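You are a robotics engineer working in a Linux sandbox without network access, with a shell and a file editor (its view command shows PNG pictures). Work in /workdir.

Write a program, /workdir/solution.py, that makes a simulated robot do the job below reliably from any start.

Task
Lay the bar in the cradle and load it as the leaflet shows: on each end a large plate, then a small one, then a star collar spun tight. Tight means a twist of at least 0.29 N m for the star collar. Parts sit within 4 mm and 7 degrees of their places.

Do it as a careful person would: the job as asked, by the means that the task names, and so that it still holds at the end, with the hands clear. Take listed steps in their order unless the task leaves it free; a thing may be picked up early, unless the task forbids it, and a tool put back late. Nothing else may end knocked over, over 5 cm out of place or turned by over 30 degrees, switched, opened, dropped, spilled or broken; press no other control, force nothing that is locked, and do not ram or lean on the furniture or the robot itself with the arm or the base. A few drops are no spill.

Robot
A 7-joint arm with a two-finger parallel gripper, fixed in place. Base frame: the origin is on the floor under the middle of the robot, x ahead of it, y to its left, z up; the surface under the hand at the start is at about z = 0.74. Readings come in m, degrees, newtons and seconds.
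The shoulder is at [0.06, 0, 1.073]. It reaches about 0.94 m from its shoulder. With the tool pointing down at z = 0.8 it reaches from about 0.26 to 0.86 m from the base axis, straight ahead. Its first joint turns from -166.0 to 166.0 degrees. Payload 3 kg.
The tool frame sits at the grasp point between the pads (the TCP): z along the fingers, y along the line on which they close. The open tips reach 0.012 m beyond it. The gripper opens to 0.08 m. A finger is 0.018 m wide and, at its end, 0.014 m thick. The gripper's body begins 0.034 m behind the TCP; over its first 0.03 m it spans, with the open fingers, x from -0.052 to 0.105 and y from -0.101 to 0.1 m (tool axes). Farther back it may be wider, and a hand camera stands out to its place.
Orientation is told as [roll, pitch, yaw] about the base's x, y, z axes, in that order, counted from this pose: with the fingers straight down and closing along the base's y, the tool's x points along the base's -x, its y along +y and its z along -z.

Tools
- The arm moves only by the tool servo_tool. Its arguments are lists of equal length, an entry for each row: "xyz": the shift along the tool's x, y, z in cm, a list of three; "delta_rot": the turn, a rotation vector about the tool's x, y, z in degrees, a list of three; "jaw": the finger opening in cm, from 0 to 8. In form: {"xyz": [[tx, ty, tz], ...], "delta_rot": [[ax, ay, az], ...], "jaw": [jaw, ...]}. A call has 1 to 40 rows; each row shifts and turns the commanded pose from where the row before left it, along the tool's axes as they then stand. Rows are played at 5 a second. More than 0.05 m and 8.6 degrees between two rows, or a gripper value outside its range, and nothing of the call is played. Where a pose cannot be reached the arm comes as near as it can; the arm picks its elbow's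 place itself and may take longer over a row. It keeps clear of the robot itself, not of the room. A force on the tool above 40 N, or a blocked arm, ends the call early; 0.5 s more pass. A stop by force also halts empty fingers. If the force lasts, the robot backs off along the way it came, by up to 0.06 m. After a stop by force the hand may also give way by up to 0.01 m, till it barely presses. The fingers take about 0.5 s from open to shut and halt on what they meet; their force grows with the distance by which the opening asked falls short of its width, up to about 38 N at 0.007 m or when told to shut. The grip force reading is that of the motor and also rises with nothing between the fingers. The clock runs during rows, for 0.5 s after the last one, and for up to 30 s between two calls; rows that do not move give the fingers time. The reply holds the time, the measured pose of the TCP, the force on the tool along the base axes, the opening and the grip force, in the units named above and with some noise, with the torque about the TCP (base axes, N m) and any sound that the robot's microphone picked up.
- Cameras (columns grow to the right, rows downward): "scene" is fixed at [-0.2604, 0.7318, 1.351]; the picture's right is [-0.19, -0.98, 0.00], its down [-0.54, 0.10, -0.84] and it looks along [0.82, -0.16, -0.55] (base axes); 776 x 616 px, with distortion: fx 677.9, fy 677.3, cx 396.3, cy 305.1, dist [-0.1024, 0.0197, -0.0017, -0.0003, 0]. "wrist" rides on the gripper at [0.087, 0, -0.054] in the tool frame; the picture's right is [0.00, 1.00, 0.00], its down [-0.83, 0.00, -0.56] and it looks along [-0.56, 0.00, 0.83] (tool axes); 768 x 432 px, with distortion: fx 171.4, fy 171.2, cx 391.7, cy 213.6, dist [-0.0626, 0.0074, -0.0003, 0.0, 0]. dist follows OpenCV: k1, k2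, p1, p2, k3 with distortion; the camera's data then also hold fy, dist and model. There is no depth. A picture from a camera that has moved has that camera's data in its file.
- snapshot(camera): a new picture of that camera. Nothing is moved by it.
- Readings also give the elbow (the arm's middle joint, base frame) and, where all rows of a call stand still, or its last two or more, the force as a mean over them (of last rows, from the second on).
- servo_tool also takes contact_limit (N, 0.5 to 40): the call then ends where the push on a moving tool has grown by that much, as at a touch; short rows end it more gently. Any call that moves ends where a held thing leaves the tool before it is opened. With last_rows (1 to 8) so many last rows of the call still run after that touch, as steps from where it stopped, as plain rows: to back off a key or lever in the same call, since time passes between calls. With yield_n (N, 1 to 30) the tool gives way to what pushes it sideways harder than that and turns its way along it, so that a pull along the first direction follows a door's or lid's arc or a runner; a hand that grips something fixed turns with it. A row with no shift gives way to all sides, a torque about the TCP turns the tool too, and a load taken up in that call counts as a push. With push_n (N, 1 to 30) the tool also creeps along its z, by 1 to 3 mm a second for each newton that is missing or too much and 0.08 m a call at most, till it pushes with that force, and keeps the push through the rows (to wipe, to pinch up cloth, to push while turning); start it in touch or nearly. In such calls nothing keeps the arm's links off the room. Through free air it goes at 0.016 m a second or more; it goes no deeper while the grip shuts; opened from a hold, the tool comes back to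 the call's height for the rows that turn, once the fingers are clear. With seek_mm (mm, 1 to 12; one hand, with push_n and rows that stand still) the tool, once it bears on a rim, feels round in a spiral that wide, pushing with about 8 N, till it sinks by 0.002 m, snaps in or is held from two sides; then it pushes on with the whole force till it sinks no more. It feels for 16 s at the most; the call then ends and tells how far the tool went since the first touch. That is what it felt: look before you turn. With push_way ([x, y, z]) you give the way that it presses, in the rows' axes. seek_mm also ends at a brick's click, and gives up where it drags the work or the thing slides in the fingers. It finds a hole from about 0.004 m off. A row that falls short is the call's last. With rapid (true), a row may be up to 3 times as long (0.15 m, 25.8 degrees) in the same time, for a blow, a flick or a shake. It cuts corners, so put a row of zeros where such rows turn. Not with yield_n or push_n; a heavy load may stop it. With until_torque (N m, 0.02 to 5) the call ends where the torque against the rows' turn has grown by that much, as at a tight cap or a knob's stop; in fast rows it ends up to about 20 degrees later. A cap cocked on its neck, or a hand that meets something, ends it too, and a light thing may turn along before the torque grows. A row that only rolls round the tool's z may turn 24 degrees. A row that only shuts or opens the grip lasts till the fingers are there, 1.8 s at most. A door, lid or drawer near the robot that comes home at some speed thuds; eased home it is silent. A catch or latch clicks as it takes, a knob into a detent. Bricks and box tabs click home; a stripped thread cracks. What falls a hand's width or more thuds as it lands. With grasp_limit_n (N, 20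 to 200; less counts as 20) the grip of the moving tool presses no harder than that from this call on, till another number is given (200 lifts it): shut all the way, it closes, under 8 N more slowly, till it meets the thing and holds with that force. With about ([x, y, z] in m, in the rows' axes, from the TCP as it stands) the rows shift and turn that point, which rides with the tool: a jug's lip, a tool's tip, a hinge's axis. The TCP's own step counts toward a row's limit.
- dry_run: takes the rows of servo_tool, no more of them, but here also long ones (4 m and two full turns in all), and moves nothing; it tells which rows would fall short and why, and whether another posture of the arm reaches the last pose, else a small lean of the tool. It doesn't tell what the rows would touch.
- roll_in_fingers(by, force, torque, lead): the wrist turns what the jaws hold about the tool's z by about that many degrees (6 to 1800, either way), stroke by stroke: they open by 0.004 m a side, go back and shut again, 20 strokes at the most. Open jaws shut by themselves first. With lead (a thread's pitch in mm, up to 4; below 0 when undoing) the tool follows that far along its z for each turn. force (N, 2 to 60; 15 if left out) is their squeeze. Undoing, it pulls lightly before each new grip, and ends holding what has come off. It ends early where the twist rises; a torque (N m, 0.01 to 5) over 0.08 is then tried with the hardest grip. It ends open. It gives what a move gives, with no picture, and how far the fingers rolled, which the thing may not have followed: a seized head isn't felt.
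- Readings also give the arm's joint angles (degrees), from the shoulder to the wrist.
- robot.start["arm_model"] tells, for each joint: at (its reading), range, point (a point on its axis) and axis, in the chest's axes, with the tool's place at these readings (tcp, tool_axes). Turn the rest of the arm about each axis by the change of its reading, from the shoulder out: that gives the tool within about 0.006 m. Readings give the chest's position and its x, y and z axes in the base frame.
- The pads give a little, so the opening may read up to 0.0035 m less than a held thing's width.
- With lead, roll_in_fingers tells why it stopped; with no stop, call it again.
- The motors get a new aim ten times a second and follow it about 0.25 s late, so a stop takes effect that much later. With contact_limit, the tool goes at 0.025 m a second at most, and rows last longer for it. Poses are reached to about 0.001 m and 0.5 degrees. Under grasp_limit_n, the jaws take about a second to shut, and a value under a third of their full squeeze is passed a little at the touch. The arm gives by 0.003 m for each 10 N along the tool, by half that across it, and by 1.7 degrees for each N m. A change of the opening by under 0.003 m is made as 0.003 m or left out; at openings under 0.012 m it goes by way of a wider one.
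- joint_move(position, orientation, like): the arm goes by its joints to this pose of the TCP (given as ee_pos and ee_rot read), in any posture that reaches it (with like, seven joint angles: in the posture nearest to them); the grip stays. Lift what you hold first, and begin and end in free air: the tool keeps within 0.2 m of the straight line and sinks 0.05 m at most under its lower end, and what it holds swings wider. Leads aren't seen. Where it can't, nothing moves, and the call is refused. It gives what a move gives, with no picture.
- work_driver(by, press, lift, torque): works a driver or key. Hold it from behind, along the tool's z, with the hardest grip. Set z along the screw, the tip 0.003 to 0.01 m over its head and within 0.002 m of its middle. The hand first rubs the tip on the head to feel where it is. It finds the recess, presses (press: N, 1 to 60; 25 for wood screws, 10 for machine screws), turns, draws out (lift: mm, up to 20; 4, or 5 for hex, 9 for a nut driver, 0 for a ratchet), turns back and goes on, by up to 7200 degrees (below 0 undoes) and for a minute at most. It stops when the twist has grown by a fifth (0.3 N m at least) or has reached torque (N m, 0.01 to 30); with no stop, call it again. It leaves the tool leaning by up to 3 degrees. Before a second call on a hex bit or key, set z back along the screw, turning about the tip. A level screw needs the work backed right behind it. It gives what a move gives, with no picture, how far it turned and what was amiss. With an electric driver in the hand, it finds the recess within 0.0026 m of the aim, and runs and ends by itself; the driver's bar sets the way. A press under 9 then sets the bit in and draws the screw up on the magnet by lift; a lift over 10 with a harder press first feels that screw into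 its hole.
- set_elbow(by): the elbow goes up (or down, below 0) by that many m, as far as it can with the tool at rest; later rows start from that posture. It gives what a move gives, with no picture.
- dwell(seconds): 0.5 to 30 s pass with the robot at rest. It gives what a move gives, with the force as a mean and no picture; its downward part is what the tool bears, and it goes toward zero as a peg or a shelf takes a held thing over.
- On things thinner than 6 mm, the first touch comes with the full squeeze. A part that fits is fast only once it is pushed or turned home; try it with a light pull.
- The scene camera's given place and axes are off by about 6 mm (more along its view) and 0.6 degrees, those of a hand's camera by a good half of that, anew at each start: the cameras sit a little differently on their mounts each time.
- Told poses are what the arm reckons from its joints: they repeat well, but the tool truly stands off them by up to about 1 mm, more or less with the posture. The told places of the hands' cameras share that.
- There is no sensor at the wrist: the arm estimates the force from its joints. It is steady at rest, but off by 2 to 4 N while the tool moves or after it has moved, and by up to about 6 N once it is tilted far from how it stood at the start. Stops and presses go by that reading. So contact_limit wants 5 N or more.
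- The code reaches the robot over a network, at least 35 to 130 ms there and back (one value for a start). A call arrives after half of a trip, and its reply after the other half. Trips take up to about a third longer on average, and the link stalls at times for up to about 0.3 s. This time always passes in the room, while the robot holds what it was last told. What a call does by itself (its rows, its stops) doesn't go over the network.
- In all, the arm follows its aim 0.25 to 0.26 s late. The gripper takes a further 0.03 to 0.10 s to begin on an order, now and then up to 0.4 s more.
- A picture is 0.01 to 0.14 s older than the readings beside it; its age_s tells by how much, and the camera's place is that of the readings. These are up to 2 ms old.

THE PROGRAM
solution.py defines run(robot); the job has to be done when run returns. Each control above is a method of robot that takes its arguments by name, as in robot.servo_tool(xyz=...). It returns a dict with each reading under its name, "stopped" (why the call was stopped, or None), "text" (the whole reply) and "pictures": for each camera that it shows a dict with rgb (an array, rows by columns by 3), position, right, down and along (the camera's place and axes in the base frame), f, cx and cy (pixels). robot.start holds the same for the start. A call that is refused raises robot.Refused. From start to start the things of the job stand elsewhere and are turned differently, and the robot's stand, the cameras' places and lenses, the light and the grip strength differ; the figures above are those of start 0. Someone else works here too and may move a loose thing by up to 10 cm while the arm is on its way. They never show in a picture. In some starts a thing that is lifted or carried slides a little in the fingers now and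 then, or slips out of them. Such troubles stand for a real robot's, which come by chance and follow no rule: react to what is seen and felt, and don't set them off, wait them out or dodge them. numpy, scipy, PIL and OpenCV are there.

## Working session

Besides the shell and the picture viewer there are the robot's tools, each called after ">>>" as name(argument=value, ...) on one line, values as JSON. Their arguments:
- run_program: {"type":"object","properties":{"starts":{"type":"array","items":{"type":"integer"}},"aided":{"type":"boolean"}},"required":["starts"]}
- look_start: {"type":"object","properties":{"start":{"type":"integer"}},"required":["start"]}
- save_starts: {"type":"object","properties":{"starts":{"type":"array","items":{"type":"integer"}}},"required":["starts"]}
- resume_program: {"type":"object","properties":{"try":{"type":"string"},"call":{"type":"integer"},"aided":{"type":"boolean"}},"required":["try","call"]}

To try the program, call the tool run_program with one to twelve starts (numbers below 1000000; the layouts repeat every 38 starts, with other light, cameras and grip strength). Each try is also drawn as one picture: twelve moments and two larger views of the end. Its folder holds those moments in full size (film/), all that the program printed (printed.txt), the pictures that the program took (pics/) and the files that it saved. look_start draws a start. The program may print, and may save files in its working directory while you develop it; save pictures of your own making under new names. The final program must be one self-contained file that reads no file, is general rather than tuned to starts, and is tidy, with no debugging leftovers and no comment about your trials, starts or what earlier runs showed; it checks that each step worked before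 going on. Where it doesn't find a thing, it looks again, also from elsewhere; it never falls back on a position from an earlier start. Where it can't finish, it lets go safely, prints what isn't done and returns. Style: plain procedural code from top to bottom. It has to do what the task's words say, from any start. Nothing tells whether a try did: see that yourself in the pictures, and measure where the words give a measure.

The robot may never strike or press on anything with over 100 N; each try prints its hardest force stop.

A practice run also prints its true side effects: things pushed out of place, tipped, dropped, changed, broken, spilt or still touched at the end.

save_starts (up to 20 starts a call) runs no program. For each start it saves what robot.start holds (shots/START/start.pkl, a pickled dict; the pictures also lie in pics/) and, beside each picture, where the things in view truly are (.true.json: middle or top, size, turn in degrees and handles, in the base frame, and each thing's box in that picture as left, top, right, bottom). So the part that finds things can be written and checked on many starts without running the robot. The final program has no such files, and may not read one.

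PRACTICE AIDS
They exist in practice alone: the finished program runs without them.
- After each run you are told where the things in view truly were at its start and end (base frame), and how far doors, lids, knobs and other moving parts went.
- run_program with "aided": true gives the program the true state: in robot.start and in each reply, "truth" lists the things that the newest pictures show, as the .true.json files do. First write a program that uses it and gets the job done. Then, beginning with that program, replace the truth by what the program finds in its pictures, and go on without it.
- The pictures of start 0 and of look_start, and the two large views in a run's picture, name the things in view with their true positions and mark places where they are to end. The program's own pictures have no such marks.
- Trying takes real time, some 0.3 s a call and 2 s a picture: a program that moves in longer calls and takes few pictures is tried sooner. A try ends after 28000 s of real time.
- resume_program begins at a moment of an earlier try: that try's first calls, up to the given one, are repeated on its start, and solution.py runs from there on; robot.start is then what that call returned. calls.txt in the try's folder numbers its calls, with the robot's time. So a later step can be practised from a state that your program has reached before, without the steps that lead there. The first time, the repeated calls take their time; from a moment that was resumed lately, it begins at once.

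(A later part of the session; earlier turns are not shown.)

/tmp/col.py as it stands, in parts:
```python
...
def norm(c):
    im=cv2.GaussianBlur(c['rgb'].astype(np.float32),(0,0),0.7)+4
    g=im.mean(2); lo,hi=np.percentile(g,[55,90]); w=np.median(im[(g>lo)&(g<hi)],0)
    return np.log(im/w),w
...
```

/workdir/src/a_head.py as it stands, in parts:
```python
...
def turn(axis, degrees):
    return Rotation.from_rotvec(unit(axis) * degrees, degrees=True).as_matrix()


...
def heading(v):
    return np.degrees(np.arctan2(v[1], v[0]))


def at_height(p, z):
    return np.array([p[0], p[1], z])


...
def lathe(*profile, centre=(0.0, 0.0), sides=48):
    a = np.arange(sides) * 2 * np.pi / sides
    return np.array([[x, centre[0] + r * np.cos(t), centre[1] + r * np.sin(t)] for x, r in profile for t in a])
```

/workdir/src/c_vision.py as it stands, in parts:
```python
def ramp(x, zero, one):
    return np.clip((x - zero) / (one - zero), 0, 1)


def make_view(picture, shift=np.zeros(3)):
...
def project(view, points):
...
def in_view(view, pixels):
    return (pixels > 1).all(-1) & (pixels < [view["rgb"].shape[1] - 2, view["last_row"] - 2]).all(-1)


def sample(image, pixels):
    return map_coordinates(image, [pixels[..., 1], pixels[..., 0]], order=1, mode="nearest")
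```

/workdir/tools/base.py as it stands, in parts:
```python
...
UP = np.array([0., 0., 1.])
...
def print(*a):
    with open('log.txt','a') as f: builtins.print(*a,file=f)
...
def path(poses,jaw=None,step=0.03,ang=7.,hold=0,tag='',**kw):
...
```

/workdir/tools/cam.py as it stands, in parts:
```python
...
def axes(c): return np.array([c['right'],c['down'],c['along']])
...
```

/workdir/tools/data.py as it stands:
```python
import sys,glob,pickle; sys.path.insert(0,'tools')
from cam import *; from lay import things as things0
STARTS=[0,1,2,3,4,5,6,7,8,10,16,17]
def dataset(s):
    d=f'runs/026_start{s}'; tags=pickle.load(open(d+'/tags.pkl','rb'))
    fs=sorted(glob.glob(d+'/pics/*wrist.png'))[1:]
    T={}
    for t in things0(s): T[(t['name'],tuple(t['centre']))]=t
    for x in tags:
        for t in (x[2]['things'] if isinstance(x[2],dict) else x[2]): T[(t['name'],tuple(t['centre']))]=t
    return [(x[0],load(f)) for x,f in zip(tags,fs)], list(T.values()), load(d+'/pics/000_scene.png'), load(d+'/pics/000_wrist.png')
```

View /workdir/out/m.png

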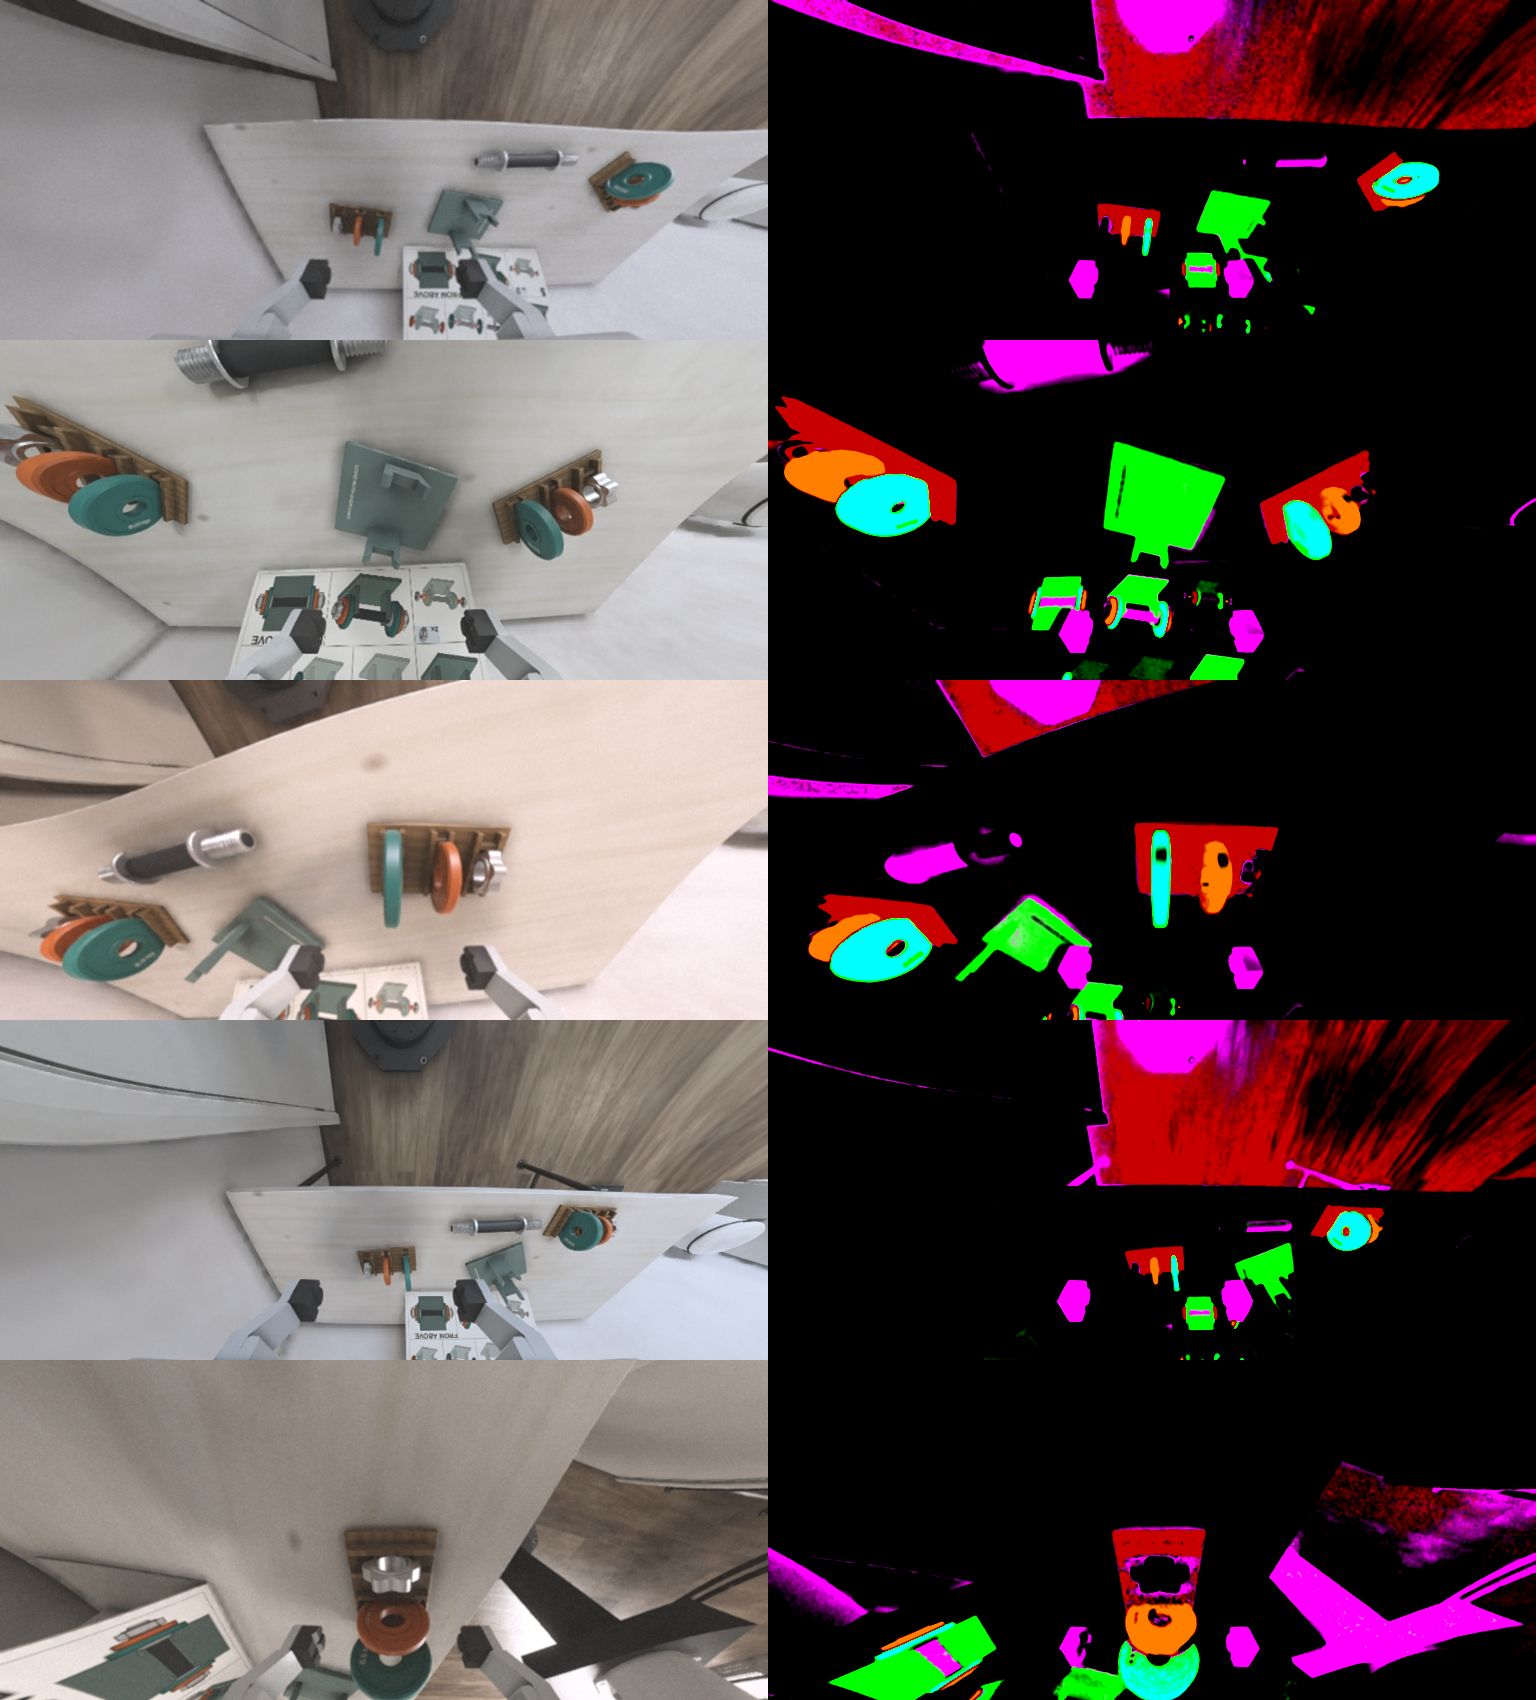

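```bash
cd /workdir && cat >> src/c_vision.py <<'E'


def outline(view, solids, p, R):
    """Points on the visible rim of a model: their place in the model, pixel normals and materials."""
    hulls = []
    for material, corners in solids:
        q = (p + corners @ R.T - view["eye"]) @ view["axes"].T
        if q[:, 2].min() > 0.01:
            flat = view["picture"]["f"] * q[:, :2] / q[:, 2:]
            ring = cv2.convexHull(flat.astype(np.float32), returnPoints=False).ravel()
            ring = np.append(ring, ring[0])
            hulls.append((material, corners[ring], flat[ring], np.linalg.norm(q.mean(0))))
    found = []
    for material, corners, flat, _ in hulls:
        if material is None:
            continue
        run = np.append(0, np.cumsum(np.linalg.norm(np.diff(flat, axis=0), axis=1)))
        marks = np.linspace(0, run[-1], int(np.clip(run[-1] / 2.5, 12, 150)), endpoint=False) + 0.3
        local, ahead = (np.stack([np.interp(m, run, c) for c in corners.T], 1) for m in (marks, marks + 0.05))
        q = (p + local @ R.T - view["eye"]) @ view["axes"].T
        spots = view["picture"]["f"] * q[:, :2] / q[:, 2:]
        pixels = project(view, p + local @ R.T)
        keep = in_view(view, pixels)
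        for other, _, rim, distance in hulls:
            if rim is not flat:
                side = np.diff(rim, axis=0)
                inward = np.stack([-side[:, 1], side[:, 0]], 1) / (np.linalg.norm(side, axis=1)[:, None] + 1e-9)
                covered = (spots @ inward.T - (rim[:-1] * inward).sum(1)).min(1) > -1.0
                keep &= ~(covered & ((other in (material, None)) | (distance < np.linalg.norm(q, axis=1))))
        tangent = project(view, p + ahead @ R.T) - pixels
        normal = np.stack([tangent[:, 1], -tangent[:, 0]], 1) / (np.linalg.norm(tangent, axis=1)[:, None] + 1e-12)
        found.append((material, local[keep], normal[keep]))
    return found


def edge_offsets(view, material, pixels, normals, span):
    """How far along each normal the material's edge lies, and how clear that edge is."""
    steps = np.arange(-span - 3, span + 3.01, 0.5)
    line = pixels[:, None] + steps[None, :, None] * normals[:, None]
    colour = np.stack([sample(view["rgb"][..., k], line) for k in range(3)], -1)
    member = sample(view["maps"][material], line)
    slope = np.linalg.norm(colour[:, 7:-5] - colour[:, 5:-7], axis=-1)
    inside, outside = np.maximum(member[:, :-12], member[:, 2:-10]), member[:, 12:]
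    gate = inside if material == "chrome" else inside * (1 - 0.8 * outside)
    peak = np.zeros_like(slope, bool)
    peak[:, 1:-1] = (slope[:, 1:-1] >= slope[:, :-2]) & (slope[:, 1:-1] > slope[:, 2:])
    clear = peak * gate * ramp(slope, 0.015, 0.08)
    best = (clear * (0.2 + slope) * np.exp(-0.7 * (steps[6:-6] / span) ** 2)).argmax(1).clip(1, slope.shape[1] - 2)
    a, b, c = (slope[np.arange(len(best)), best + k] for k in (-1, 0, 1))
    fine = np.clip(0.25 * (a - c) / np.minimum(a - 2 * b + c, -1e-6), -0.25, 0.25)
    return steps[6:-6][best] + fine, clear[np.arange(len(best)), best]


def fit(views, solids, p, R, freedom, spans=(6, 6, 4, 3, 2, 2)):
    """Move a model onto the edges in the views; also gives the share of its rim that was seen there.

    freedom is the doubt in the first guess along (mm) and about (degrees) the model's own axes."""
    scale = np.array(freedom, float) * np.repeat([0.001, np.pi / 180], 3)
    state, share = np.zeros(6), 0.0
    for span in spans:
        slopes, errors, weights = [np.zeros((0, 6))], [[]], [[]]
        for view in views:
            for material, local, normals in outline(view, solids, p, R):
                points = p + local @ R.T
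                pixels = project(view, points)
                offset, clear = edge_offsets(view, material, pixels, normals, span)
                moves = list(R.T) + [np.cross(axis, points - p) for axis in R.T]
                slopes.append(np.stack([((project(view, points + 1e-5 * m) - pixels) * normals).sum(1) / 1e-5
                                        for m in moves], 1) * scale)
                errors.append(offset)
                weights.append(clear)
        slopes, errors, weights = (np.concatenate(x) for x in (slopes, errors, weights))
        if len(errors) < 10:
            return p, R, 0.0
        step = np.zeros(6)
        for spread in np.geomspace(span, 0.25 * span, 6):
            w = weights / (1 + ((errors - slopes @ step) / spread) ** 2) ** 2
            step = np.linalg.solve(slopes.T @ (slopes * w[:, None]) + 4 * np.eye(6), slopes.T @ (w * errors) - 4 * state)
        state += step
        p, R = p + R @ (step * scale)[:3], R @ Rotation.from_rotvec((step * scale)[3:]).as_matrix()
        share = np.mean((weights > 0.25) & (abs(errors - slopes @ step) < 1.0))
    return p, R, share
E
cat > src/b_models.py <<'E'
CRADLE = [("green", box(-0.065, 0.065, -0.08, 0.08, 0, 0.01))]
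for _x in (-0.055, 0.043):
    CRADLE += [("green", box(_x, _x + 0.012, -0.024, 0.024, 0.01, 0.071)),
               ("green", box(_x, _x + 0.012, -0.024, -0.0145, 0.071, 0.097)),
               ("green", box(_x, _x + 0.012, 0.0145, 0.024, 0.071, 0.097))]
BAR = [("black", lathe((-0.056, 0.014), (0.056, 0.014)))]
for _s in (-1, 1):
    BAR += [("chrome", lathe((_s * 0.056, 0.022), (_s * 0.062, 0.022))),
            ("chrome", lathe((_s * 0.062, 0.0125), (_s * 0.108, 0.0125)))]
LARGE = [("teal", lathe((-0.0065, 0.0445), (-0.005, 0.046), (0.005, 0.046), (0.0065, 0.0445)))]
SMALL = [("orange", lathe((-0.006, 0.035), (-0.0045, 0.0365), (0.0045, 0.0365), (0.006, 0.035)))]
E
cat > tools/vis.py <<'E'
import sys; sys.path.insert(0,'tools')
from data import *
for f in ('a_head','b_models','c_vision'): exec(open(f'src/{f}.py').read())
def tool_of(c):
    A=np.array([c['right'],c['down'],c['along']]); M=np.array([[0,1,0],[-0.82642,0,-0.56306],[-0.56306,0,0.82642]])
    R=A.T@M; return c['position']-R@np.array([0.087,0,-0.054]),R
def draw(view,solids,p,R,im=None,sc=4,col=(0,0,255)):
    if im is None: im=cv2.resize(view['picture']['rgb'][:,:,::-1],None,fx=sc,fy=sc,interpolation=cv2.INTER_CUBIC)
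    allp=[]
    for m,l,n in outline(view,solids,p,R):
        for u in project(view,p+l@R.T):
            cv2.circle(im,tuple(np.round((u+.5)*sc-.5).astype(int)),1,col,-1); allp.append((u+.5)*sc)
    return im,np.array(allp)
def crop(im,pts,size=600,pad=40):
    lo=np.maximum(pts.min(0)-pad,0).astype(int); hi=(pts.max(0)+pad).astype(int)
    c=im[lo[1]:hi[1],lo[0]:hi[0]]; s=size/max(c.shape[:2]); c=cv2.resize(c,None,fx=s,fy=s,interpolation=cv2.INTER_AREA if s<1 else cv2.INTER_LINEAR)
    o=np.zeros((size,size,3),np.uint8); o[:min(size,c.shape[0]),:min(size,c.shape[1])]=c[:size,:size]; return o
def sheet(ims,cols,f='out/m.png'):
    ims=list(ims)
    while len(ims)%cols: ims.append(ims[0]*0)
    cv2.imwrite(f,np.vstack([np.hstack(ims[r:r+cols]) for r in range(0,len(ims),cols)]))
def pads(pics):
    g=np.max([ (lambda x:x/np.median(x))(c['rgb'].astype(np.float32).mean(2)) for c in pics],0)[240:325,260:530]
    return g
E
cat > /tmp/t1.py <<'E'
exec(open('tools/vis.py').read())
ims=[]
for s in STARTS:
    V,T,sc,w0=dataset(s)
    g=pads([w0]+[c for t,c in V[:3]])
    ims.append(cv2.resize((np.clip(g/1.3,0,1)*255).astype(np.uint8),None,fx=2,fy=2,interpolation=cv2.INTER_CUBIC))
sheet(ims,3)
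E
python3 /tmp/t1.py
```

```text
(no output)
```

View /workdir/out/m.png

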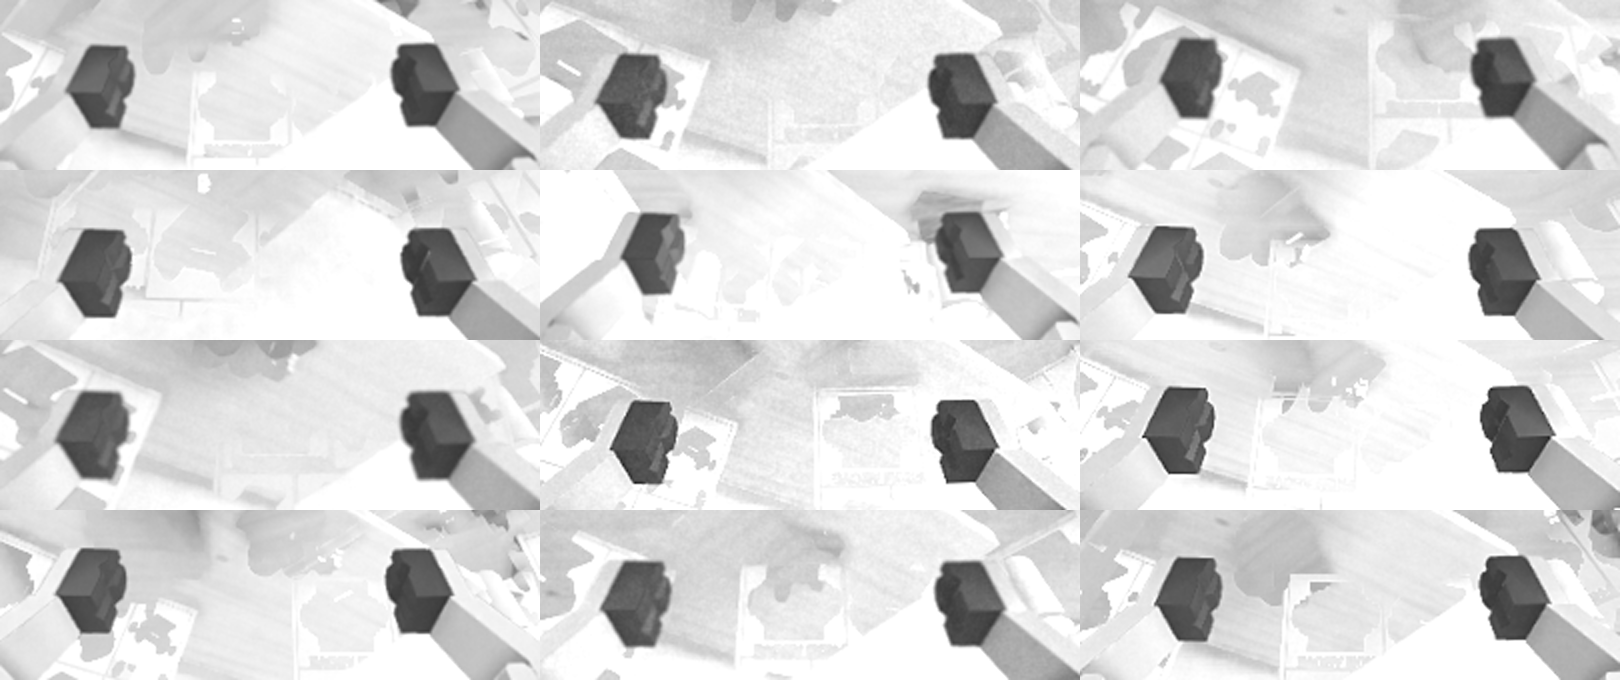

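```bash
cd /workdir && cat >> tools/vis.py <<'E'
from scipy.optimize import least_squares
def pad_px(pics):
    g=cv2.GaussianBlur(pads(pics),(0,0),0.6); out=[]
    for x0 in (0,135):
        h=g[:,x0:x0+135]; n,lab,st,ce=cv2.connectedComponentsWithStats(cv2.morphologyEx((h<0.62).astype(np.uint8),cv2.MORPH_OPEN,np.ones((5,5))))
        k=1+st[1:,4].argmax(); m=cv2.dilate((lab==k).astype(np.uint8),np.ones((5,5)))
        ring=(cv2.dilate(m,np.ones((5,5)))-m)>0
        dark=np.median(h[lab==k]); 
        bg=cv2.dilate(h,np.ones((5,5)))
        w=m*ramp((h-dark)/(np.maximum(bg,0.7)-dark),0.7,0.3)
        Y,X=np.mgrid[:h.shape[0],:h.shape[1]]; out.append([(w*X).sum()/w.sum()+x0+260,(w*Y).sum()/w.sum()+240])
    return np.array(out)
def mounted(c,m,base=None):
    v=dict(base) if base else make_view(c); p,R=tool_of(c)
    v['eye']=c['position']+R@m[:3]; v['axes']=np.array([c['right'],c['down'],c['along']])@(R@Rotation.from_rotvec(m[3:]).as_matrix()@R.T).T
    return v
def pad_mount(pics,PAD):
    px=pad_px(pics); c=pics[0]; p,R=tool_of(c); base={'picture':c}
    f=lambda m:(project(mounted(c,np.r_[m,0,0,0],base),p+np.array([PAD*[1,-1,1],PAD])@R.T)-px).ravel()
    r=least_squares(f,np.zeros(3),x_scale=1e-3); return np.r_[r.x,0,0,0],r.fun,px
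def true_pose(t):
    p=np.array(t['centre'],float); n=t['name']
    if 'cradle' in n: return CRADLE,at_height(p,0.74),turn(UP,t['yaw'])
    if 'bar' in n: return BAR,p,turn(UP,t['yaw']+90)
    if 'large' in n: return LARGE+[(None,box(-.012,.012,-.045,.045,-.054,-.031))],p,turn(UP,t['yaw']+90)
    if 'small' in n: return SMALL+[(None,box(-.012,.012,-.045,.045,-.044,-.021))],p,turn(UP,t['yaw']+90)
E
cat > /tmp/t2.py <<'E'
exec(open('tools/vis.py').read())
res={}
for s in STARTS:
    V,T,sc,w0=dataset(s); pics=[w0]+[c for t,c in V[:3]]
    m,fun,px=pad_mount(pics,np.array([0,0.0455,0.002])); m0=m.copy()
    base=[make_view(c) for t,c in V]
    objs=[true_pose(t) for t in T if true_pose(t)]
    for span in (5,4,3,2,2,2):
        A=[];b=[];w=[]
        for (tag,c),bv in zip(V,base):
            v=mounted(c,m,bv); vs=[mounted(c,m+1e-5*e,bv) for e in np.eye(6)]
            for so,p,R in objs:
                if np.linalg.norm(p-v['eye'])>0.45: continue
                for mat,l,n in outline(v,so,p,R):
                    if mat=='chrome' or not len(l): continue
                    P=p+l@R.T; u=project(v,P); o,cl=edge_offsets(v,mat,u,n,span)
                    A.append(np.stack([((project(x,P)-u)*n).sum(1)/1e-5 for x in vs]+[np.ones(len(u))],1)); b.append(o); w.append(cl)
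        A,b,w=map(np.concatenate,(A,b,w)); st=np.zeros(7)
        for sp in np.geomspace(span,span/4,6):
            ww=w/(1+((b-A@st)/sp)**2)**2; st=np.linalg.solve(A.T@(A*ww[:,None]),A.T@(ww*b))
        m=m+st[:6]
    res[s]=(m,px)
    # pad point implied
    c=pics[0]; p,R=tool_of(c); v=mounted(c,m,{'picture':c})
    r=least_squares(lambda q:(project(v,p+np.array([[q[0],q[3]-q[1],q[2]],[q[0],q[3]+q[1],q[2]]])@R.T)-px).ravel(),[0,.0455,0.002,0],x_scale=1e-3)
    print(s,'pad',(m0[:3]*1e3).round(1),'full',(m[:3]*1e3).round(1),np.degrees(m[3:]).round(2),'grow %.2f'%st[6],'mad %.2f'%np.median(abs(b-A@st)[w>.3]),'res',fun.round(1),'sep',np.round(px[1,0]-px[0,0],1))
pickle.dump(res,open('out/mounts.pkl','wb'))
rows=[]
for s in STARTS:
    m,px=res[s]; V,T,sc,c=dataset(s); p,R=tool_of(c); v=mounted(c,m,{'picture':c})
    r=least_squares(lambda q:(project(v,p+np.array([[q[0],q[2]-0.0455,q[1]],[q[0],q[2]+0.0455,q[1]]])@R.T)-px).ravel(),[0,0.002,0],x_scale=1e-3); rows.append(r.x*1e3)
print(np.round(rows,2)); print(np.mean(rows,0),np.std(rows,0))
E
python3 /tmp/t2.py
```

```text
0 pad [-1.3  0.5 -0.7] full [-3.8  0.9 -0.6] [-0.42  0.03  0.12] grow -0.40 mad 0.45 res [ 0.  -0.3  0.   0.3] sep 160.0
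1 pad [-1.   2.3  2.2] full [-0.7  3.5  3. ] [ 0.27  0.14 -0.05] grow -0.30 mad 0.51 res [-0.   0.2 -0.  -0.2] sep 163.6
2 pad [ 0.3 -0.8 -4.4] full [-1.1 -2.1 -3.8] [-0.36 -0.11 -0.44] grow -0.33 mad 0.40 res [-0.   0.1 -0.  -0.1] sep 154.0
3 pad [-2.3 -0.6  5.2] full [-4.1 -0.9  5.5] [-0.38  0.21 -0.27] grow -0.08 mad 0.40 res [ 0.  -0.1  0.   0.1] sep 169.0
4 pad [-1.2 -0.7 -1.5] full [-0.7 -1.4 -3.3] [-0.22  0.21 -0.03] grow -0.06 mad 0.41 res [ 0.  -0.3  0.   0.3] sep 159.0
5 pad [-1.5  2.6  4. ] full [-0.8  2.6  4.9] [ 0.05 -0.17 -0.14] grow -0.36 mad 0.45 res [-0.   0.7 -0.  -0.7] sep 166.4
6 pad [-4.3 -0.2  4.2] full [-4.5  0.5  4.7] [-0.09  0.06 -0.11] grow -0.35 mad 0.50 res [-0.   0.2 -0.  -0.2] sep 169.9
7 pad [3.5 0.2 1.3] full [2.1 0.  0.2] [-0.21  0.56  0.17] grow 0.01 mad 0.56 res [ 0.  -0.1  0.   0.1] sep 158.0
8 pad [-4.  -0.7  2.3] full [-4.8 -1.4  2.6] [-0.34 -0.08 -0.11] grow -0.10 mad 0.45 res [-0.   0.1 -0.  -0.1] sep 166.7
10 pad [-3.2  2.6 -1. ] full [-5.5  2.7 -1.2] [-0.1   0.46 -0.11] grow -0.35 mad 0.43 res [-0.  0. -0. -0.] sep 161.5
16 pad [-2.2  0.7  2.3] full [-1.9 -0.8  1.5] [-0.29  0.1  -0.53] grow -0.08 mad 0.45 res [-0.   0.3 -0.  -0.3] sep 164.9
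17 pad [-1.1 -2.   0. ] full [-1.8 -0.9 -0.6] [0.11 0.19 0.2 ] grow -0.10 mad 0.40 res [ 0.  -0.2  0.   0.2] sep 160.8
[[-2.49  2.19  0.67]
 [ 0.47  2.96  0.92]
 [-1.5   2.43 -0.04]
 [-1.6   2.64  0.55]
 [ 0.76  0.5  -0.35]
 [ 0.54  2.63  0.2 ]
 [-0.17  2.61  1.  ]
 [-0.88  1.79 -0.2 ]
 [-0.87  2.19 -0.06]
 [-1.88  2.49  0.43]
 [ 0.4   1.36 -0.24]
 [-0.48  1.68  0.61]]
[-0.6418  2.1243  0.2906] [1.025  0.6589 0.4472]
```

```bash
cd /workdir && cat > /tmp/t3.py <<'E'
exec(open('tools/vis.py').read())
import time
rng=np.random.default_rng(0); ims=[]; E={}
for s in STARTS:
    V,T,sc,w0=dataset(s); pics=[w0]+[c for t,c in V[:3]]
    m,fun,px=pad_mount(pics,np.array([-0.0004,0.0455,0.0021]))
    for tag,c in V[3:]:
        v=mounted(c,m); tp,tR=tool_of(c)
        for t in T:
            if not true_pose(t) or not (tag in t['name'] or (tag=='large' and 'small' in t['name'])): continue
            so,p,R=true_pose(t)
            if np.linalg.norm((p-tp)[:2])>0.1: continue
            t0=time.time()
            p1,R1,sh=fit([v],so,p+np.r_[rng.normal(0,.002,2),0],turn(UP,rng.normal(0,2))@R,[5,5,0,0,0,5])
            d=tR.T@(p1-p)*1e3; dy=heading(R.T@R1[:,0])
            E.setdefault(t['name'],[]).append([d[0],d[1],dy,sh,time.time()-t0])
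            if s in (0,6) and len(ims)<12: ims.append(crop(*draw(v,so,p1,R1),450))
for k,e in E.items():
    e=np.array(e); print(k,len(e),'mean',e.mean(0).round(2),'sd',e.std(0).round(2),'max',abs(e).max(0).round(2),'minshare',e[:,3].min().round(2))
sheet(ims,4)
E
python3 /tmp/t3.py
```

```text
dumbbell cradle 36 mean [-0.99 -1.15 -0.3   0.68  0.05] sd [1.74 1.35 0.38 0.09 0.01] max [4.79 4.44 1.06 0.83 0.07] minshare 0.47
dumbbell bar 12 mean [-0.13 -0.56 -0.01  0.55  0.04] sd [1.61 0.63 0.45 0.06 0.  ] max [3.94 1.4  0.9  0.64 0.05] minshare 0.44
large weight plate 24 mean [0.95 0.02 0.11 0.89 0.01] sd [1.4  0.98 1.   0.21 0.  ] max [5.84 2.96 2.71 1.   0.01] minshare 0.12
small weight plate 23 mean [ 0.58 -0.6   0.17  0.81  0.01] sd [0.92 1.44 1.17 0.24 0.  ] max [2.89 6.18 3.84 1.   0.01] minshare 0.0
```

View /workdir/out/m.png

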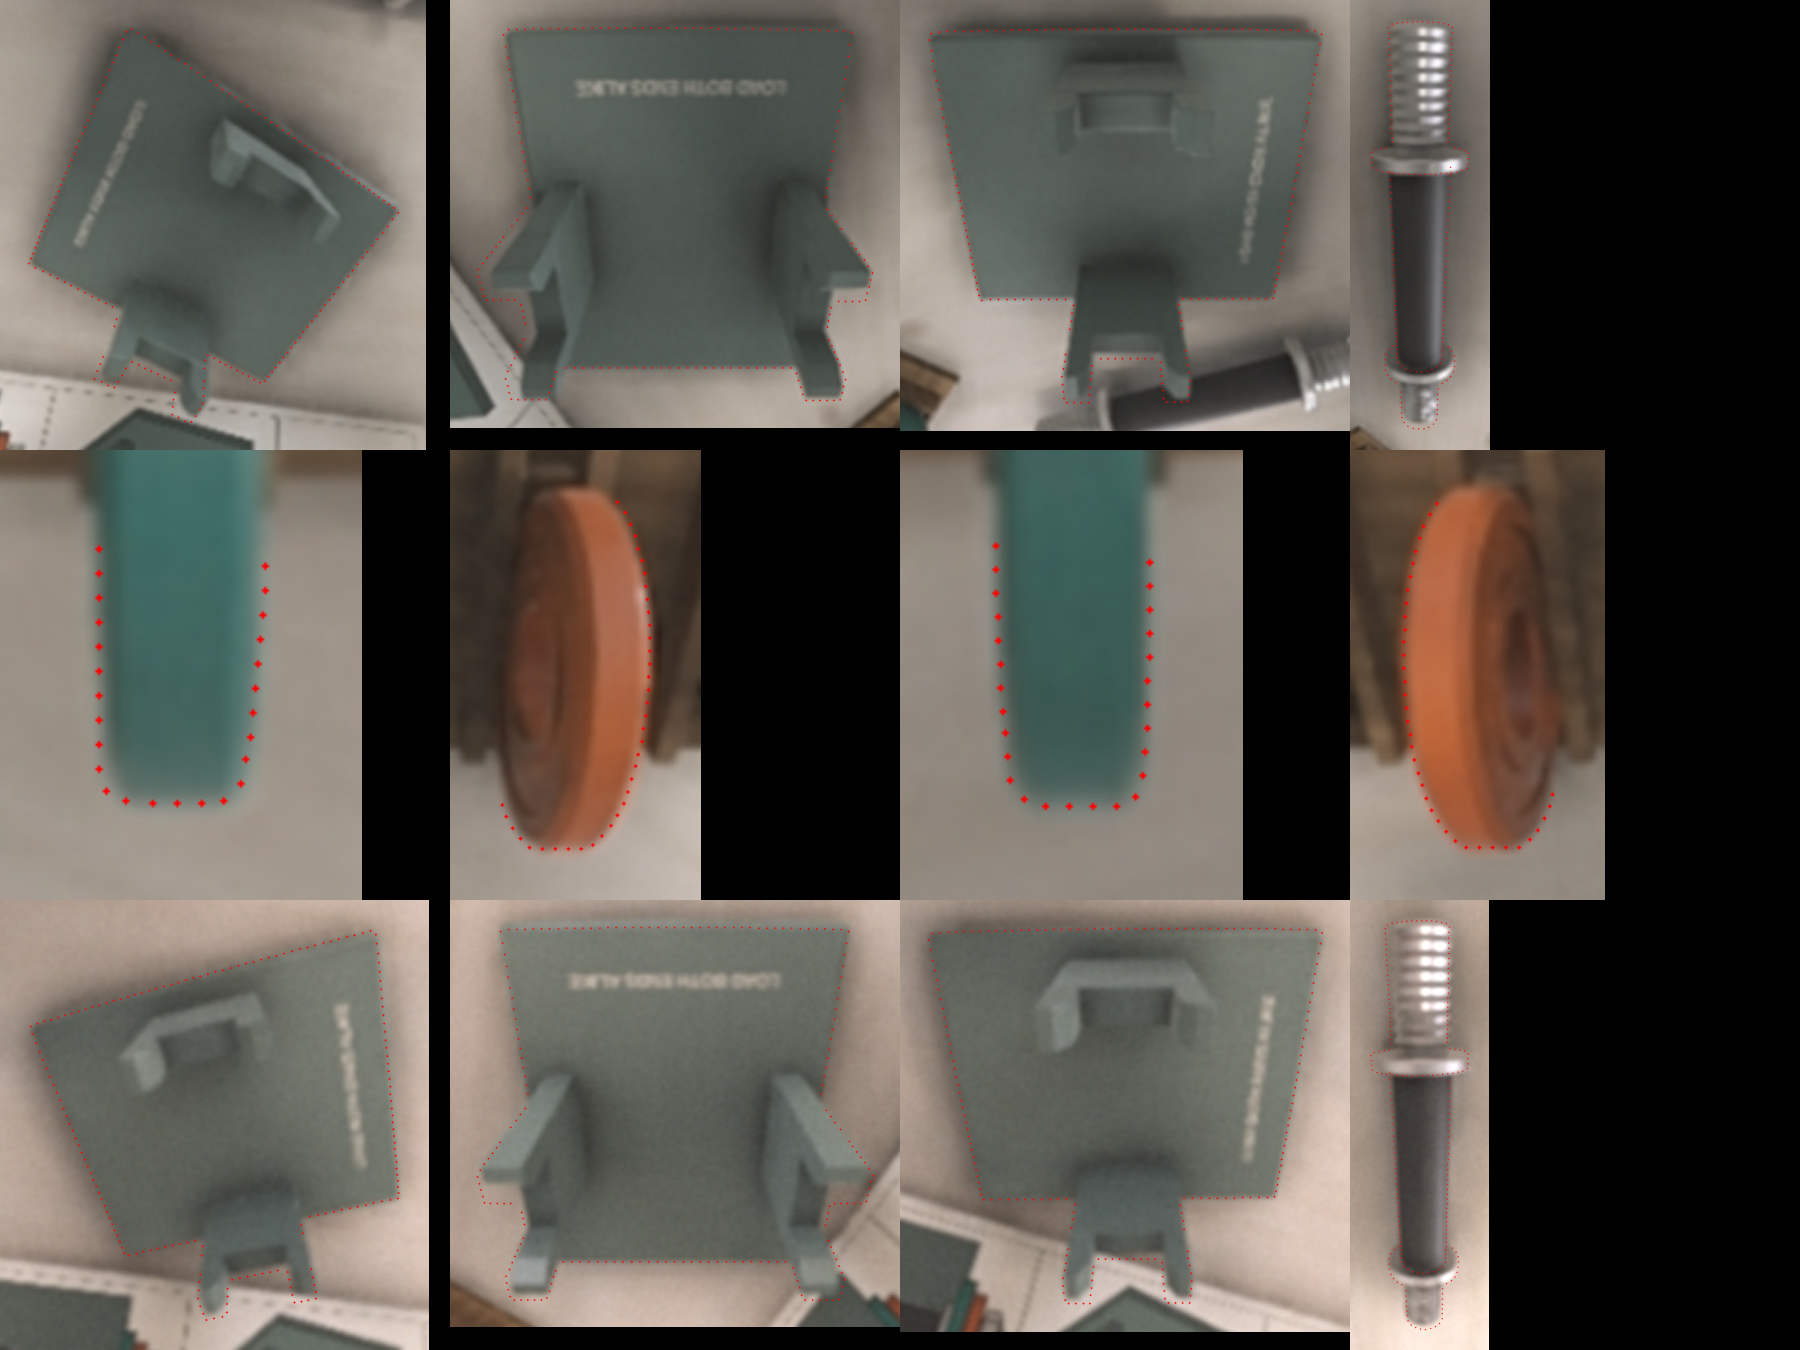

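```bash
cd /workdir && cat >> tools/vis.py <<'E'
def geofit(build,g,items,freedom,names,spans=(4,3,3,2,2,2),sig=3.0):
    """items: [view,p,R]; build(g)->solids with fixed topology"""
    g=np.array(g,float); g0=g.copy()
    for span in spans:
        H=np.eye(len(g))/sig**2; B=(g0-g)/sig**2; mads=[]
        so=build(g*1e-3); dso=[build((g+e)*1e-3) for e in np.eye(len(g))*0.01]
        for it in items:
            v,p,R=it; p,R,sh=fit([v],so,p,R,freedom,spans=(span,span)); it[1:]=p,R
            A=[];b=[];w=[];J=[]
            vis=[k for k,(m,c) in enumerate(so) if m and ((p+c@R.T-v['eye'])@v['axes'][2]).min()>0.01]
            for k,(mat,l,n) in zip(vis,outline(v,so,p,R)):
                if not len(l): continue
                C=so[k][1]
                # barycentric on nearest corner pair
                d=np.linalg.norm(l[:,None]-C[None],axis=2); i=d.argmin(1)
                seg=C[None]-C[i][:,None]; L2=(seg**2).sum(2)+1e-12; t=np.clip((seg*(l-C[i])[:,None]).sum(2)/L2,0,1)
                err=np.linalg.norm(C[i][:,None]+t[...,None]*seg-l[:,None],axis=2)+1e-4*np.sqrt(L2); j=err.argmin(1); t=t[np.arange(len(l)),j][:,None]
                P=p+l@R.T; u=project(v,P); o,cl=edge_offsets(v,mat,u,n,span)
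                A.append(np.stack([((project(v,P+((1-t)*(ds[k][1]-C)[i]+t*(ds[k][1]-C)[j])@R.T)-u)*n).sum(1)/0.01 for ds in dso],1))
                mv=[a*1e-3 for a in R.T]+[np.cross(a,P-p)*np.pi/180 for a in R.T]
                J.append(np.stack([((project(v,P+1e-2*m)-u)*n).sum(1)/1e-2*f for m,f in zip(mv,freedom)],1)); b.append(o); w.append(cl)
            A,b,w,J=map(np.concatenate,(A,b,w,J)); mads.append(np.median(abs(b[w>.3]))); w=w/(1+(b/(0.5*span))**2)**2
            K=np.linalg.inv(J.T@(J*w[:,None])+4*np.eye(6)); AJ=A.T@(J*w[:,None])
            H+=A.T@(A*w[:,None])-AJ@K@AJ.T; B+=A.T@(w*b)-AJ@K@(J.T@(w*b))
        g+=np.linalg.solve(H,B)
    print(dict(zip(names.split(),g.round(2).tolist())),'mad',np.mean(mads).round(2)); return g
def calibrated(s,PAD=np.array([-0.0004,0.0455,0.0021])):
    V,T,sc,w0=dataset(s); m,fun,px=pad_mount([w0]+[c for t,c in V[:3]],PAD)
    return [(t,mounted(c,m)) for t,c in V],T,m
E
cat > /tmp/t4.py <<'E'
exec(open('tools/vis.py').read())
items=[]
for s in STARTS[:9]:
    V,T,m=calibrated(s); so,p,R=true_pose([t for t in T if 'cradle' in t['name']][0])
    for tag,v in V:
        if tag=='cradle':
            v['maps']={'green':v['maps']['green']}; p1,R1,_=fit([v],so,p,R,[5,5,3,0,0,3]); items.append([v,p1,R1])
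def build(g):
    bx,by,bz,x0,x1,w,top,fl,yi,yt,zc=g
    so=[("green",box(-bx,bx,-by,by,0.0,bz))]
    for sx in(-1,1):
        so.append(("green",box(sx*x0,sx*x1,-w,w,0.01,fl)))
        for sy in(-1,1):
            so.append(("green",np.array([[sx*x,sy*y,z] for x in(x0,x1) for y,z in((yi,fl),(w,fl),(w,top),(yt,top),(yi,zc))])))
    return so
g=geofit(build,[65,80,10,43,54,24,97,69,14.5,19,88],items,[5,5,1.5,.3,.3,3],'bx by bz x0 x1 w top fl yi yt zc')
sheet([crop(*draw(v,build(g*1e-3),p,R),500) for v,p,R in (items[1],items[2],items[19],items[20],items[4],items[5])],3)
print(np.array([i[1][2] for i in items]).mean())
E
python3 /tmp/t4.py
```

```text
{'bx': 64.69, 'by': 80.27, 'bz': 10.49, 'x0': 41.91, 'x1': 53.52, 'w': 23.87, 'top': 95.76, 'fl': 69.07, 'yi': 14.83, 'yt': 18.99, 'zc': 88.78} mad 0.18
0.7397307590348559
```

View /workdir/out/m.png

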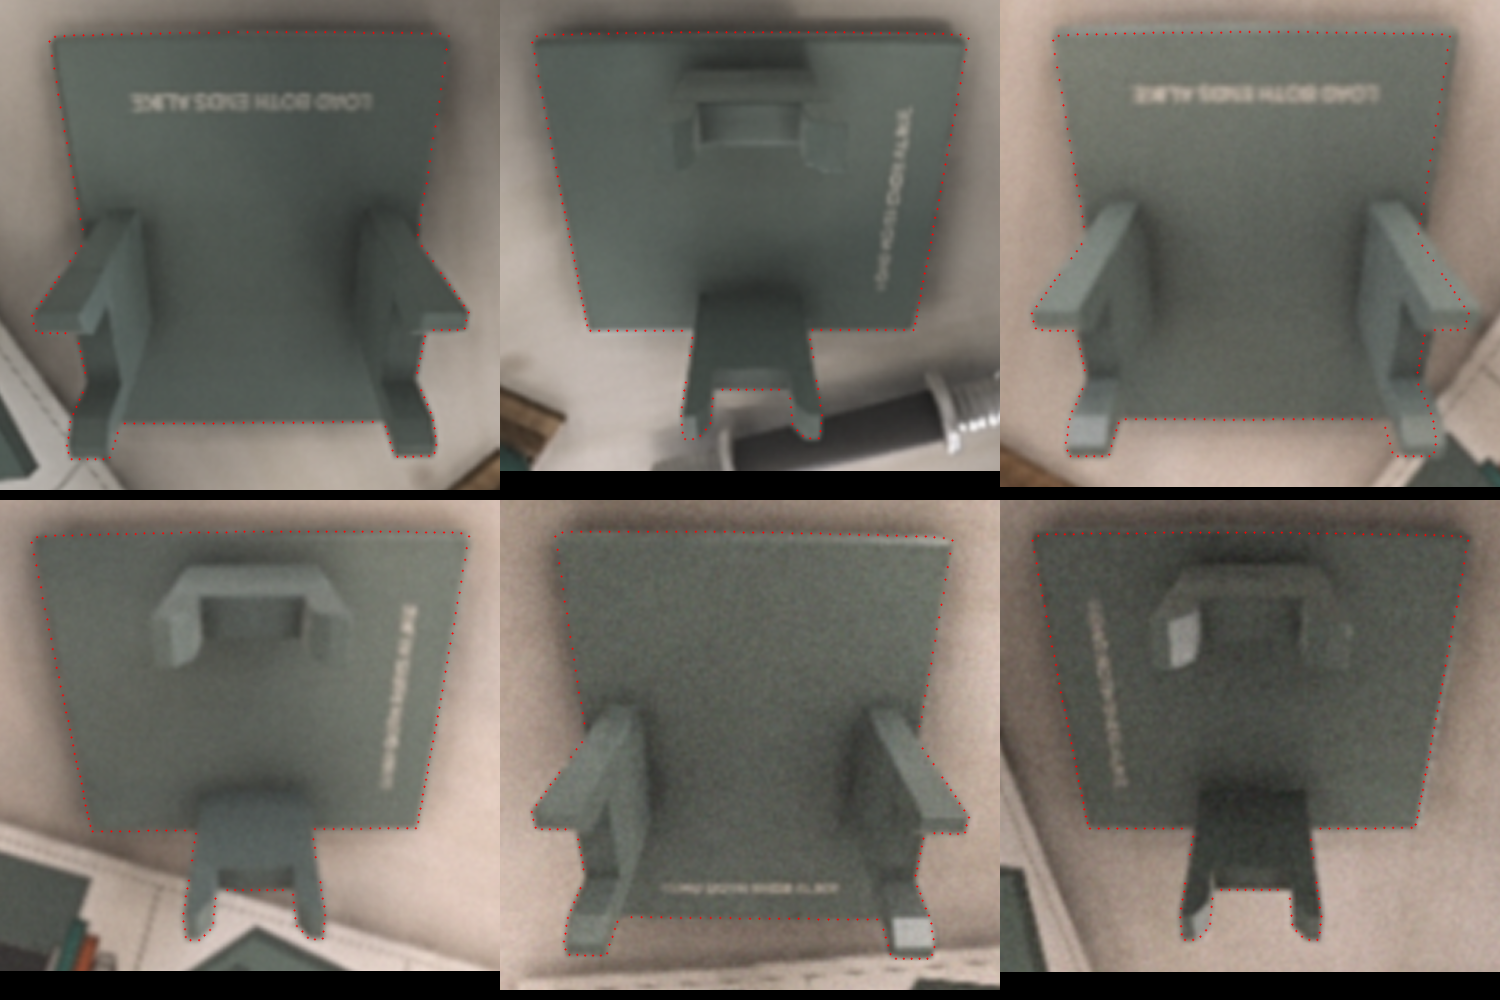

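```bash
cd /workdir && cat > src/b_models.py <<'E'
PRONG = ((0.0147, 0.07), (0.024, 0.07), (0.024, 0.096), (0.019, 0.096), (0.0147, 0.089))
CRADLE = [("green", box(-0.065, 0.065, -0.08, 0.08, 0, 0.0102))]
CRADLE += [("green", box(s * 0.042, s * 0.0537, -0.024, 0.024, 0.01, 0.07)) for s in (-1, 1)]
CRADLE += [("green", np.array([[s * x, t * y, z] for x in (0.042, 0.0537) for y, z in PRONG]))
           for s in (-1, 1) for t in (-1, 1)]
BAR = [("black", lathe((-0.056, 0.014), (0.056, 0.014)))]
for _s in (-1, 1):
    BAR += [("chrome", lathe((_s * 0.056, 0.022), (_s * 0.062, 0.022))),
            ("chrome", lathe((_s * 0.062, 0.0125), (_s * 0.108, 0.0125)))]
LARGE = [("teal", lathe((-0.0065, 0.0445), (-0.005, 0.046), (0.005, 0.046), (0.0065, 0.0445)))]
SMALL = [("orange", lathe((-0.006, 0.035), (-0.0045, 0.0365), (0.0045, 0.0365), (0.006, 0.035)))]
E
sed -i 's/return LARGE+\[.*\],p/return LARGE,p/; s/return SMALL+\[.*\],p/return SMALL,p/' tools/vis.py
cat > /tmp/t3.py <<'E'
exec(open('tools/vis.py').read())
rng=np.random.default_rng(0); ims=[]; E={}
for s in STARTS:
    V,T,m=calibrated(s)
    for tag,v in V[3:]:
        tp,tR=tool_of(v['picture'])
        for t in T:
            if not true_pose(t) or not (tag in t['name'] or (tag=='large' and 'small' in t['name'])): continue
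            so,p,R=true_pose(t)
            if np.linalg.norm((p-tp)[:2])>0.1: continue
            out=[]
            for k in range(4):
                p1,R1,sh=fit([v],so,p+np.r_[rng.normal(0,.0025,2),0],turn(UP,rng.normal(0,2))@R,[5,5,1,0,0,5],spans=(10,8,6,4,3,2,2))
                d=tR.T@(p1-p)*1e3; dy=heading(R.T@R1[:,0]); out.append([d[0],d[1],d[2],dy,sh])
            out=np.array(out); E.setdefault(t['name'],[]).append(np.r_[out.mean(0),out[:,:2].std(0).max()])
            if out[:,:2].std(0).max()>0.4 or abs(out[:,:2]).max()>3:
                print(s,tag,t['name'],out.round(1).tolist())
                if len(ims)<8: ims.append(crop(*draw(v,so,p1,R1),450))
for k,e in E.items():
    e=np.array(e); print(k,len(e),'mean',e.mean(0).round(2),'sd',e.std(0).round(2),'max',abs(e).max(0).round(2),'minshare',e[:,4].min().round(2))
if ims: sheet(ims,4)
E
python3 /tmp/t3.py
```

```text
0 cradle dumbbell cradle [[0.8, -3.3, 0.1, -0.4, 0.7], [0.9, -3.3, 0.1, -0.4, 0.7], [0.7, -3.3, 0.2, -0.5, 0.7], [0.9, -3.2, 0.1, -0.5, 0.7]]
0 large small weight plate [[2.6, -1.0, 0.1, 1.9, 0.5], [1.9, -1.8, 0.2, -1.1, 0.6], [1.7, -1.9, 0.1, -1.2, 0.6], [2.1, -0.9, 0.2, 1.2, 0.5]]
1 cradle dumbbell cradle [[-3.4, -1.9, -0.0, 0.0, 0.8], [-3.5, -1.7, 0.0, 0.0, 0.8], [-3.5, -1.7, 0.0, 0.0, 0.8], [-3.4, -1.6, -0.0, 0.0, 0.7]]
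2 cradle dumbbell cradle [[-2.0, -4.5, -0.2, -0.8, 0.7], [-1.9, -4.5, -0.2, -0.8, 0.7], [-2.0, -4.4, -0.2, -0.8, 0.7], [-1.9, -4.5, -0.2, -0.8, 0.7]]
2 bar dumbbell bar [[0.7, -0.7, 0.1, 0.2, 0.5], [0.7, -0.8, 0.1, 0.3, 0.5], [0.7, -0.7, 0.1, 0.1, 0.5], [-0.9, 3.9, 0.0, -4.8, 0.2]]
2 large large weight plate [[1.4, -1.5, 0.2, -0.7, 0.8], [1.7, -1.6, 0.1, -0.8, 0.7], [-6.6, -1.7, 0.1, -1.3, 0.6], [1.9, -1.5, 0.0, -0.6, 0.7]]
4 large large weight plate [[-0.1, -1.3, -0.0, -1.5, 0.6], [-0.2, 0.8, 0.1, -0.3, 0.6], [-0.0, 0.8, 0.0, 0.9, 0.6], [-0.1, 1.0, 0.1, 0.7, 0.6]]
4 large small weight plate [[-0.5, 0.4, 0.0, -1.9, 0.7], [-0.8, 0.6, 0.0, -0.3, 0.6], [-0.4, 0.2, 0.0, -1.3, 0.8], [-2.6, 0.8, 0.1, 1.5, 0.6]]
6 cradle dumbbell cradle [[-4.0, -0.2, -0.0, -0.4, 0.7], [-4.1, -0.3, -0.0, -0.4, 0.6], [-4.4, -0.2, 0.1, -0.3, 0.7], [-4.3, -0.3, 0.0, -0.2, 0.7]]
7 cradle dumbbell cradle [[-4.1, -1.4, 0.1, -0.3, 0.8], [-4.0, -1.4, 0.1, -0.4, 0.8], [-4.1, -1.3, 0.2, -0.4, 0.8], [-4.0, -1.5, 0.1, -0.4, 0.8]]
10 cradle dumbbell cradle [[-2.1, -0.4, -0.1, 0.5, 0.6], [-2.1, -0.4, -0.1, 0.3, 0.6], [-1.8, -0.6, -0.2, 0.2, 0.6], [-1.0, -0.8, -0.3, -0.3, 0.7]]
10 cradle dumbbell cradle [[-3.3, -1.5, -0.1, -0.2, 0.8], [-3.3, -1.5, -0.1, -0.2, 0.8], [-3.4, -1.5, -0.1, -0.2, 0.8], [-3.4, -1.5, -0.1, -0.2, 0.8]]
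16 cradle dumbbell cradle [[-3.9, -1.0, 0.2, -0.6, 0.7], [-4.1, -1.3, 0.1, -0.5, 0.7], [-4.3, -1.2, 0.2, -0.5, 0.7], [-4.3, -1.3, 0.2, -0.4, 0.7]]
16 bar dumbbell bar [[-1.4, -0.9, 0.1, -0.3, 0.5], [-1.4, -0.9, 0.1, -0.4, 0.5], [3.5, -1.2, -0.1, 0.7, 0.4], [-1.4, -1.1, 0.1, 0.4, 0.5]]
16 large large weight plate [[-2.7, -0.2, 0.1, -1.0, 0.6], [-2.0, -0.1, 0.0, -0.6, 0.7], [-0.8, -0.2, 0.1, -1.1, 0.7], [-0.8, -0.0, -0.0, -0.4, 0.7]]
dumbbell cradle 36 mean [-0.92 -0.88 -0.   -0.13  0.81  0.07] sd [1.63 1.21 0.15 0.44 0.09 0.08] max [4.2  4.49 0.44 0.89 0.96 0.45] minshare 0.64
dumbbell bar 12 mean [-0.46 -0.43  0.07 -0.17  0.55  0.38] sd [0.98 0.62 0.06 0.45 0.06 0.76] max [2.29 1.29 0.15 1.06 0.64 2.13] minshare 0.43
large weight plate 24 mean [ 0.07 -0.15  0.07 -0.16  0.84  0.34] sd [0.93 0.81 0.06 0.4  0.12 0.71] max [2.32 1.6  0.22 0.86 0.98 3.58] minshare 0.57
small weight plate 23 mean [-0.13 -0.3   0.08 -0.21  0.64  0.24] sd [0.8  0.76 0.05 0.77 0.11 0.17] max [2.09 1.51 0.19 1.46 0.84 0.89] minshare 0.46
```

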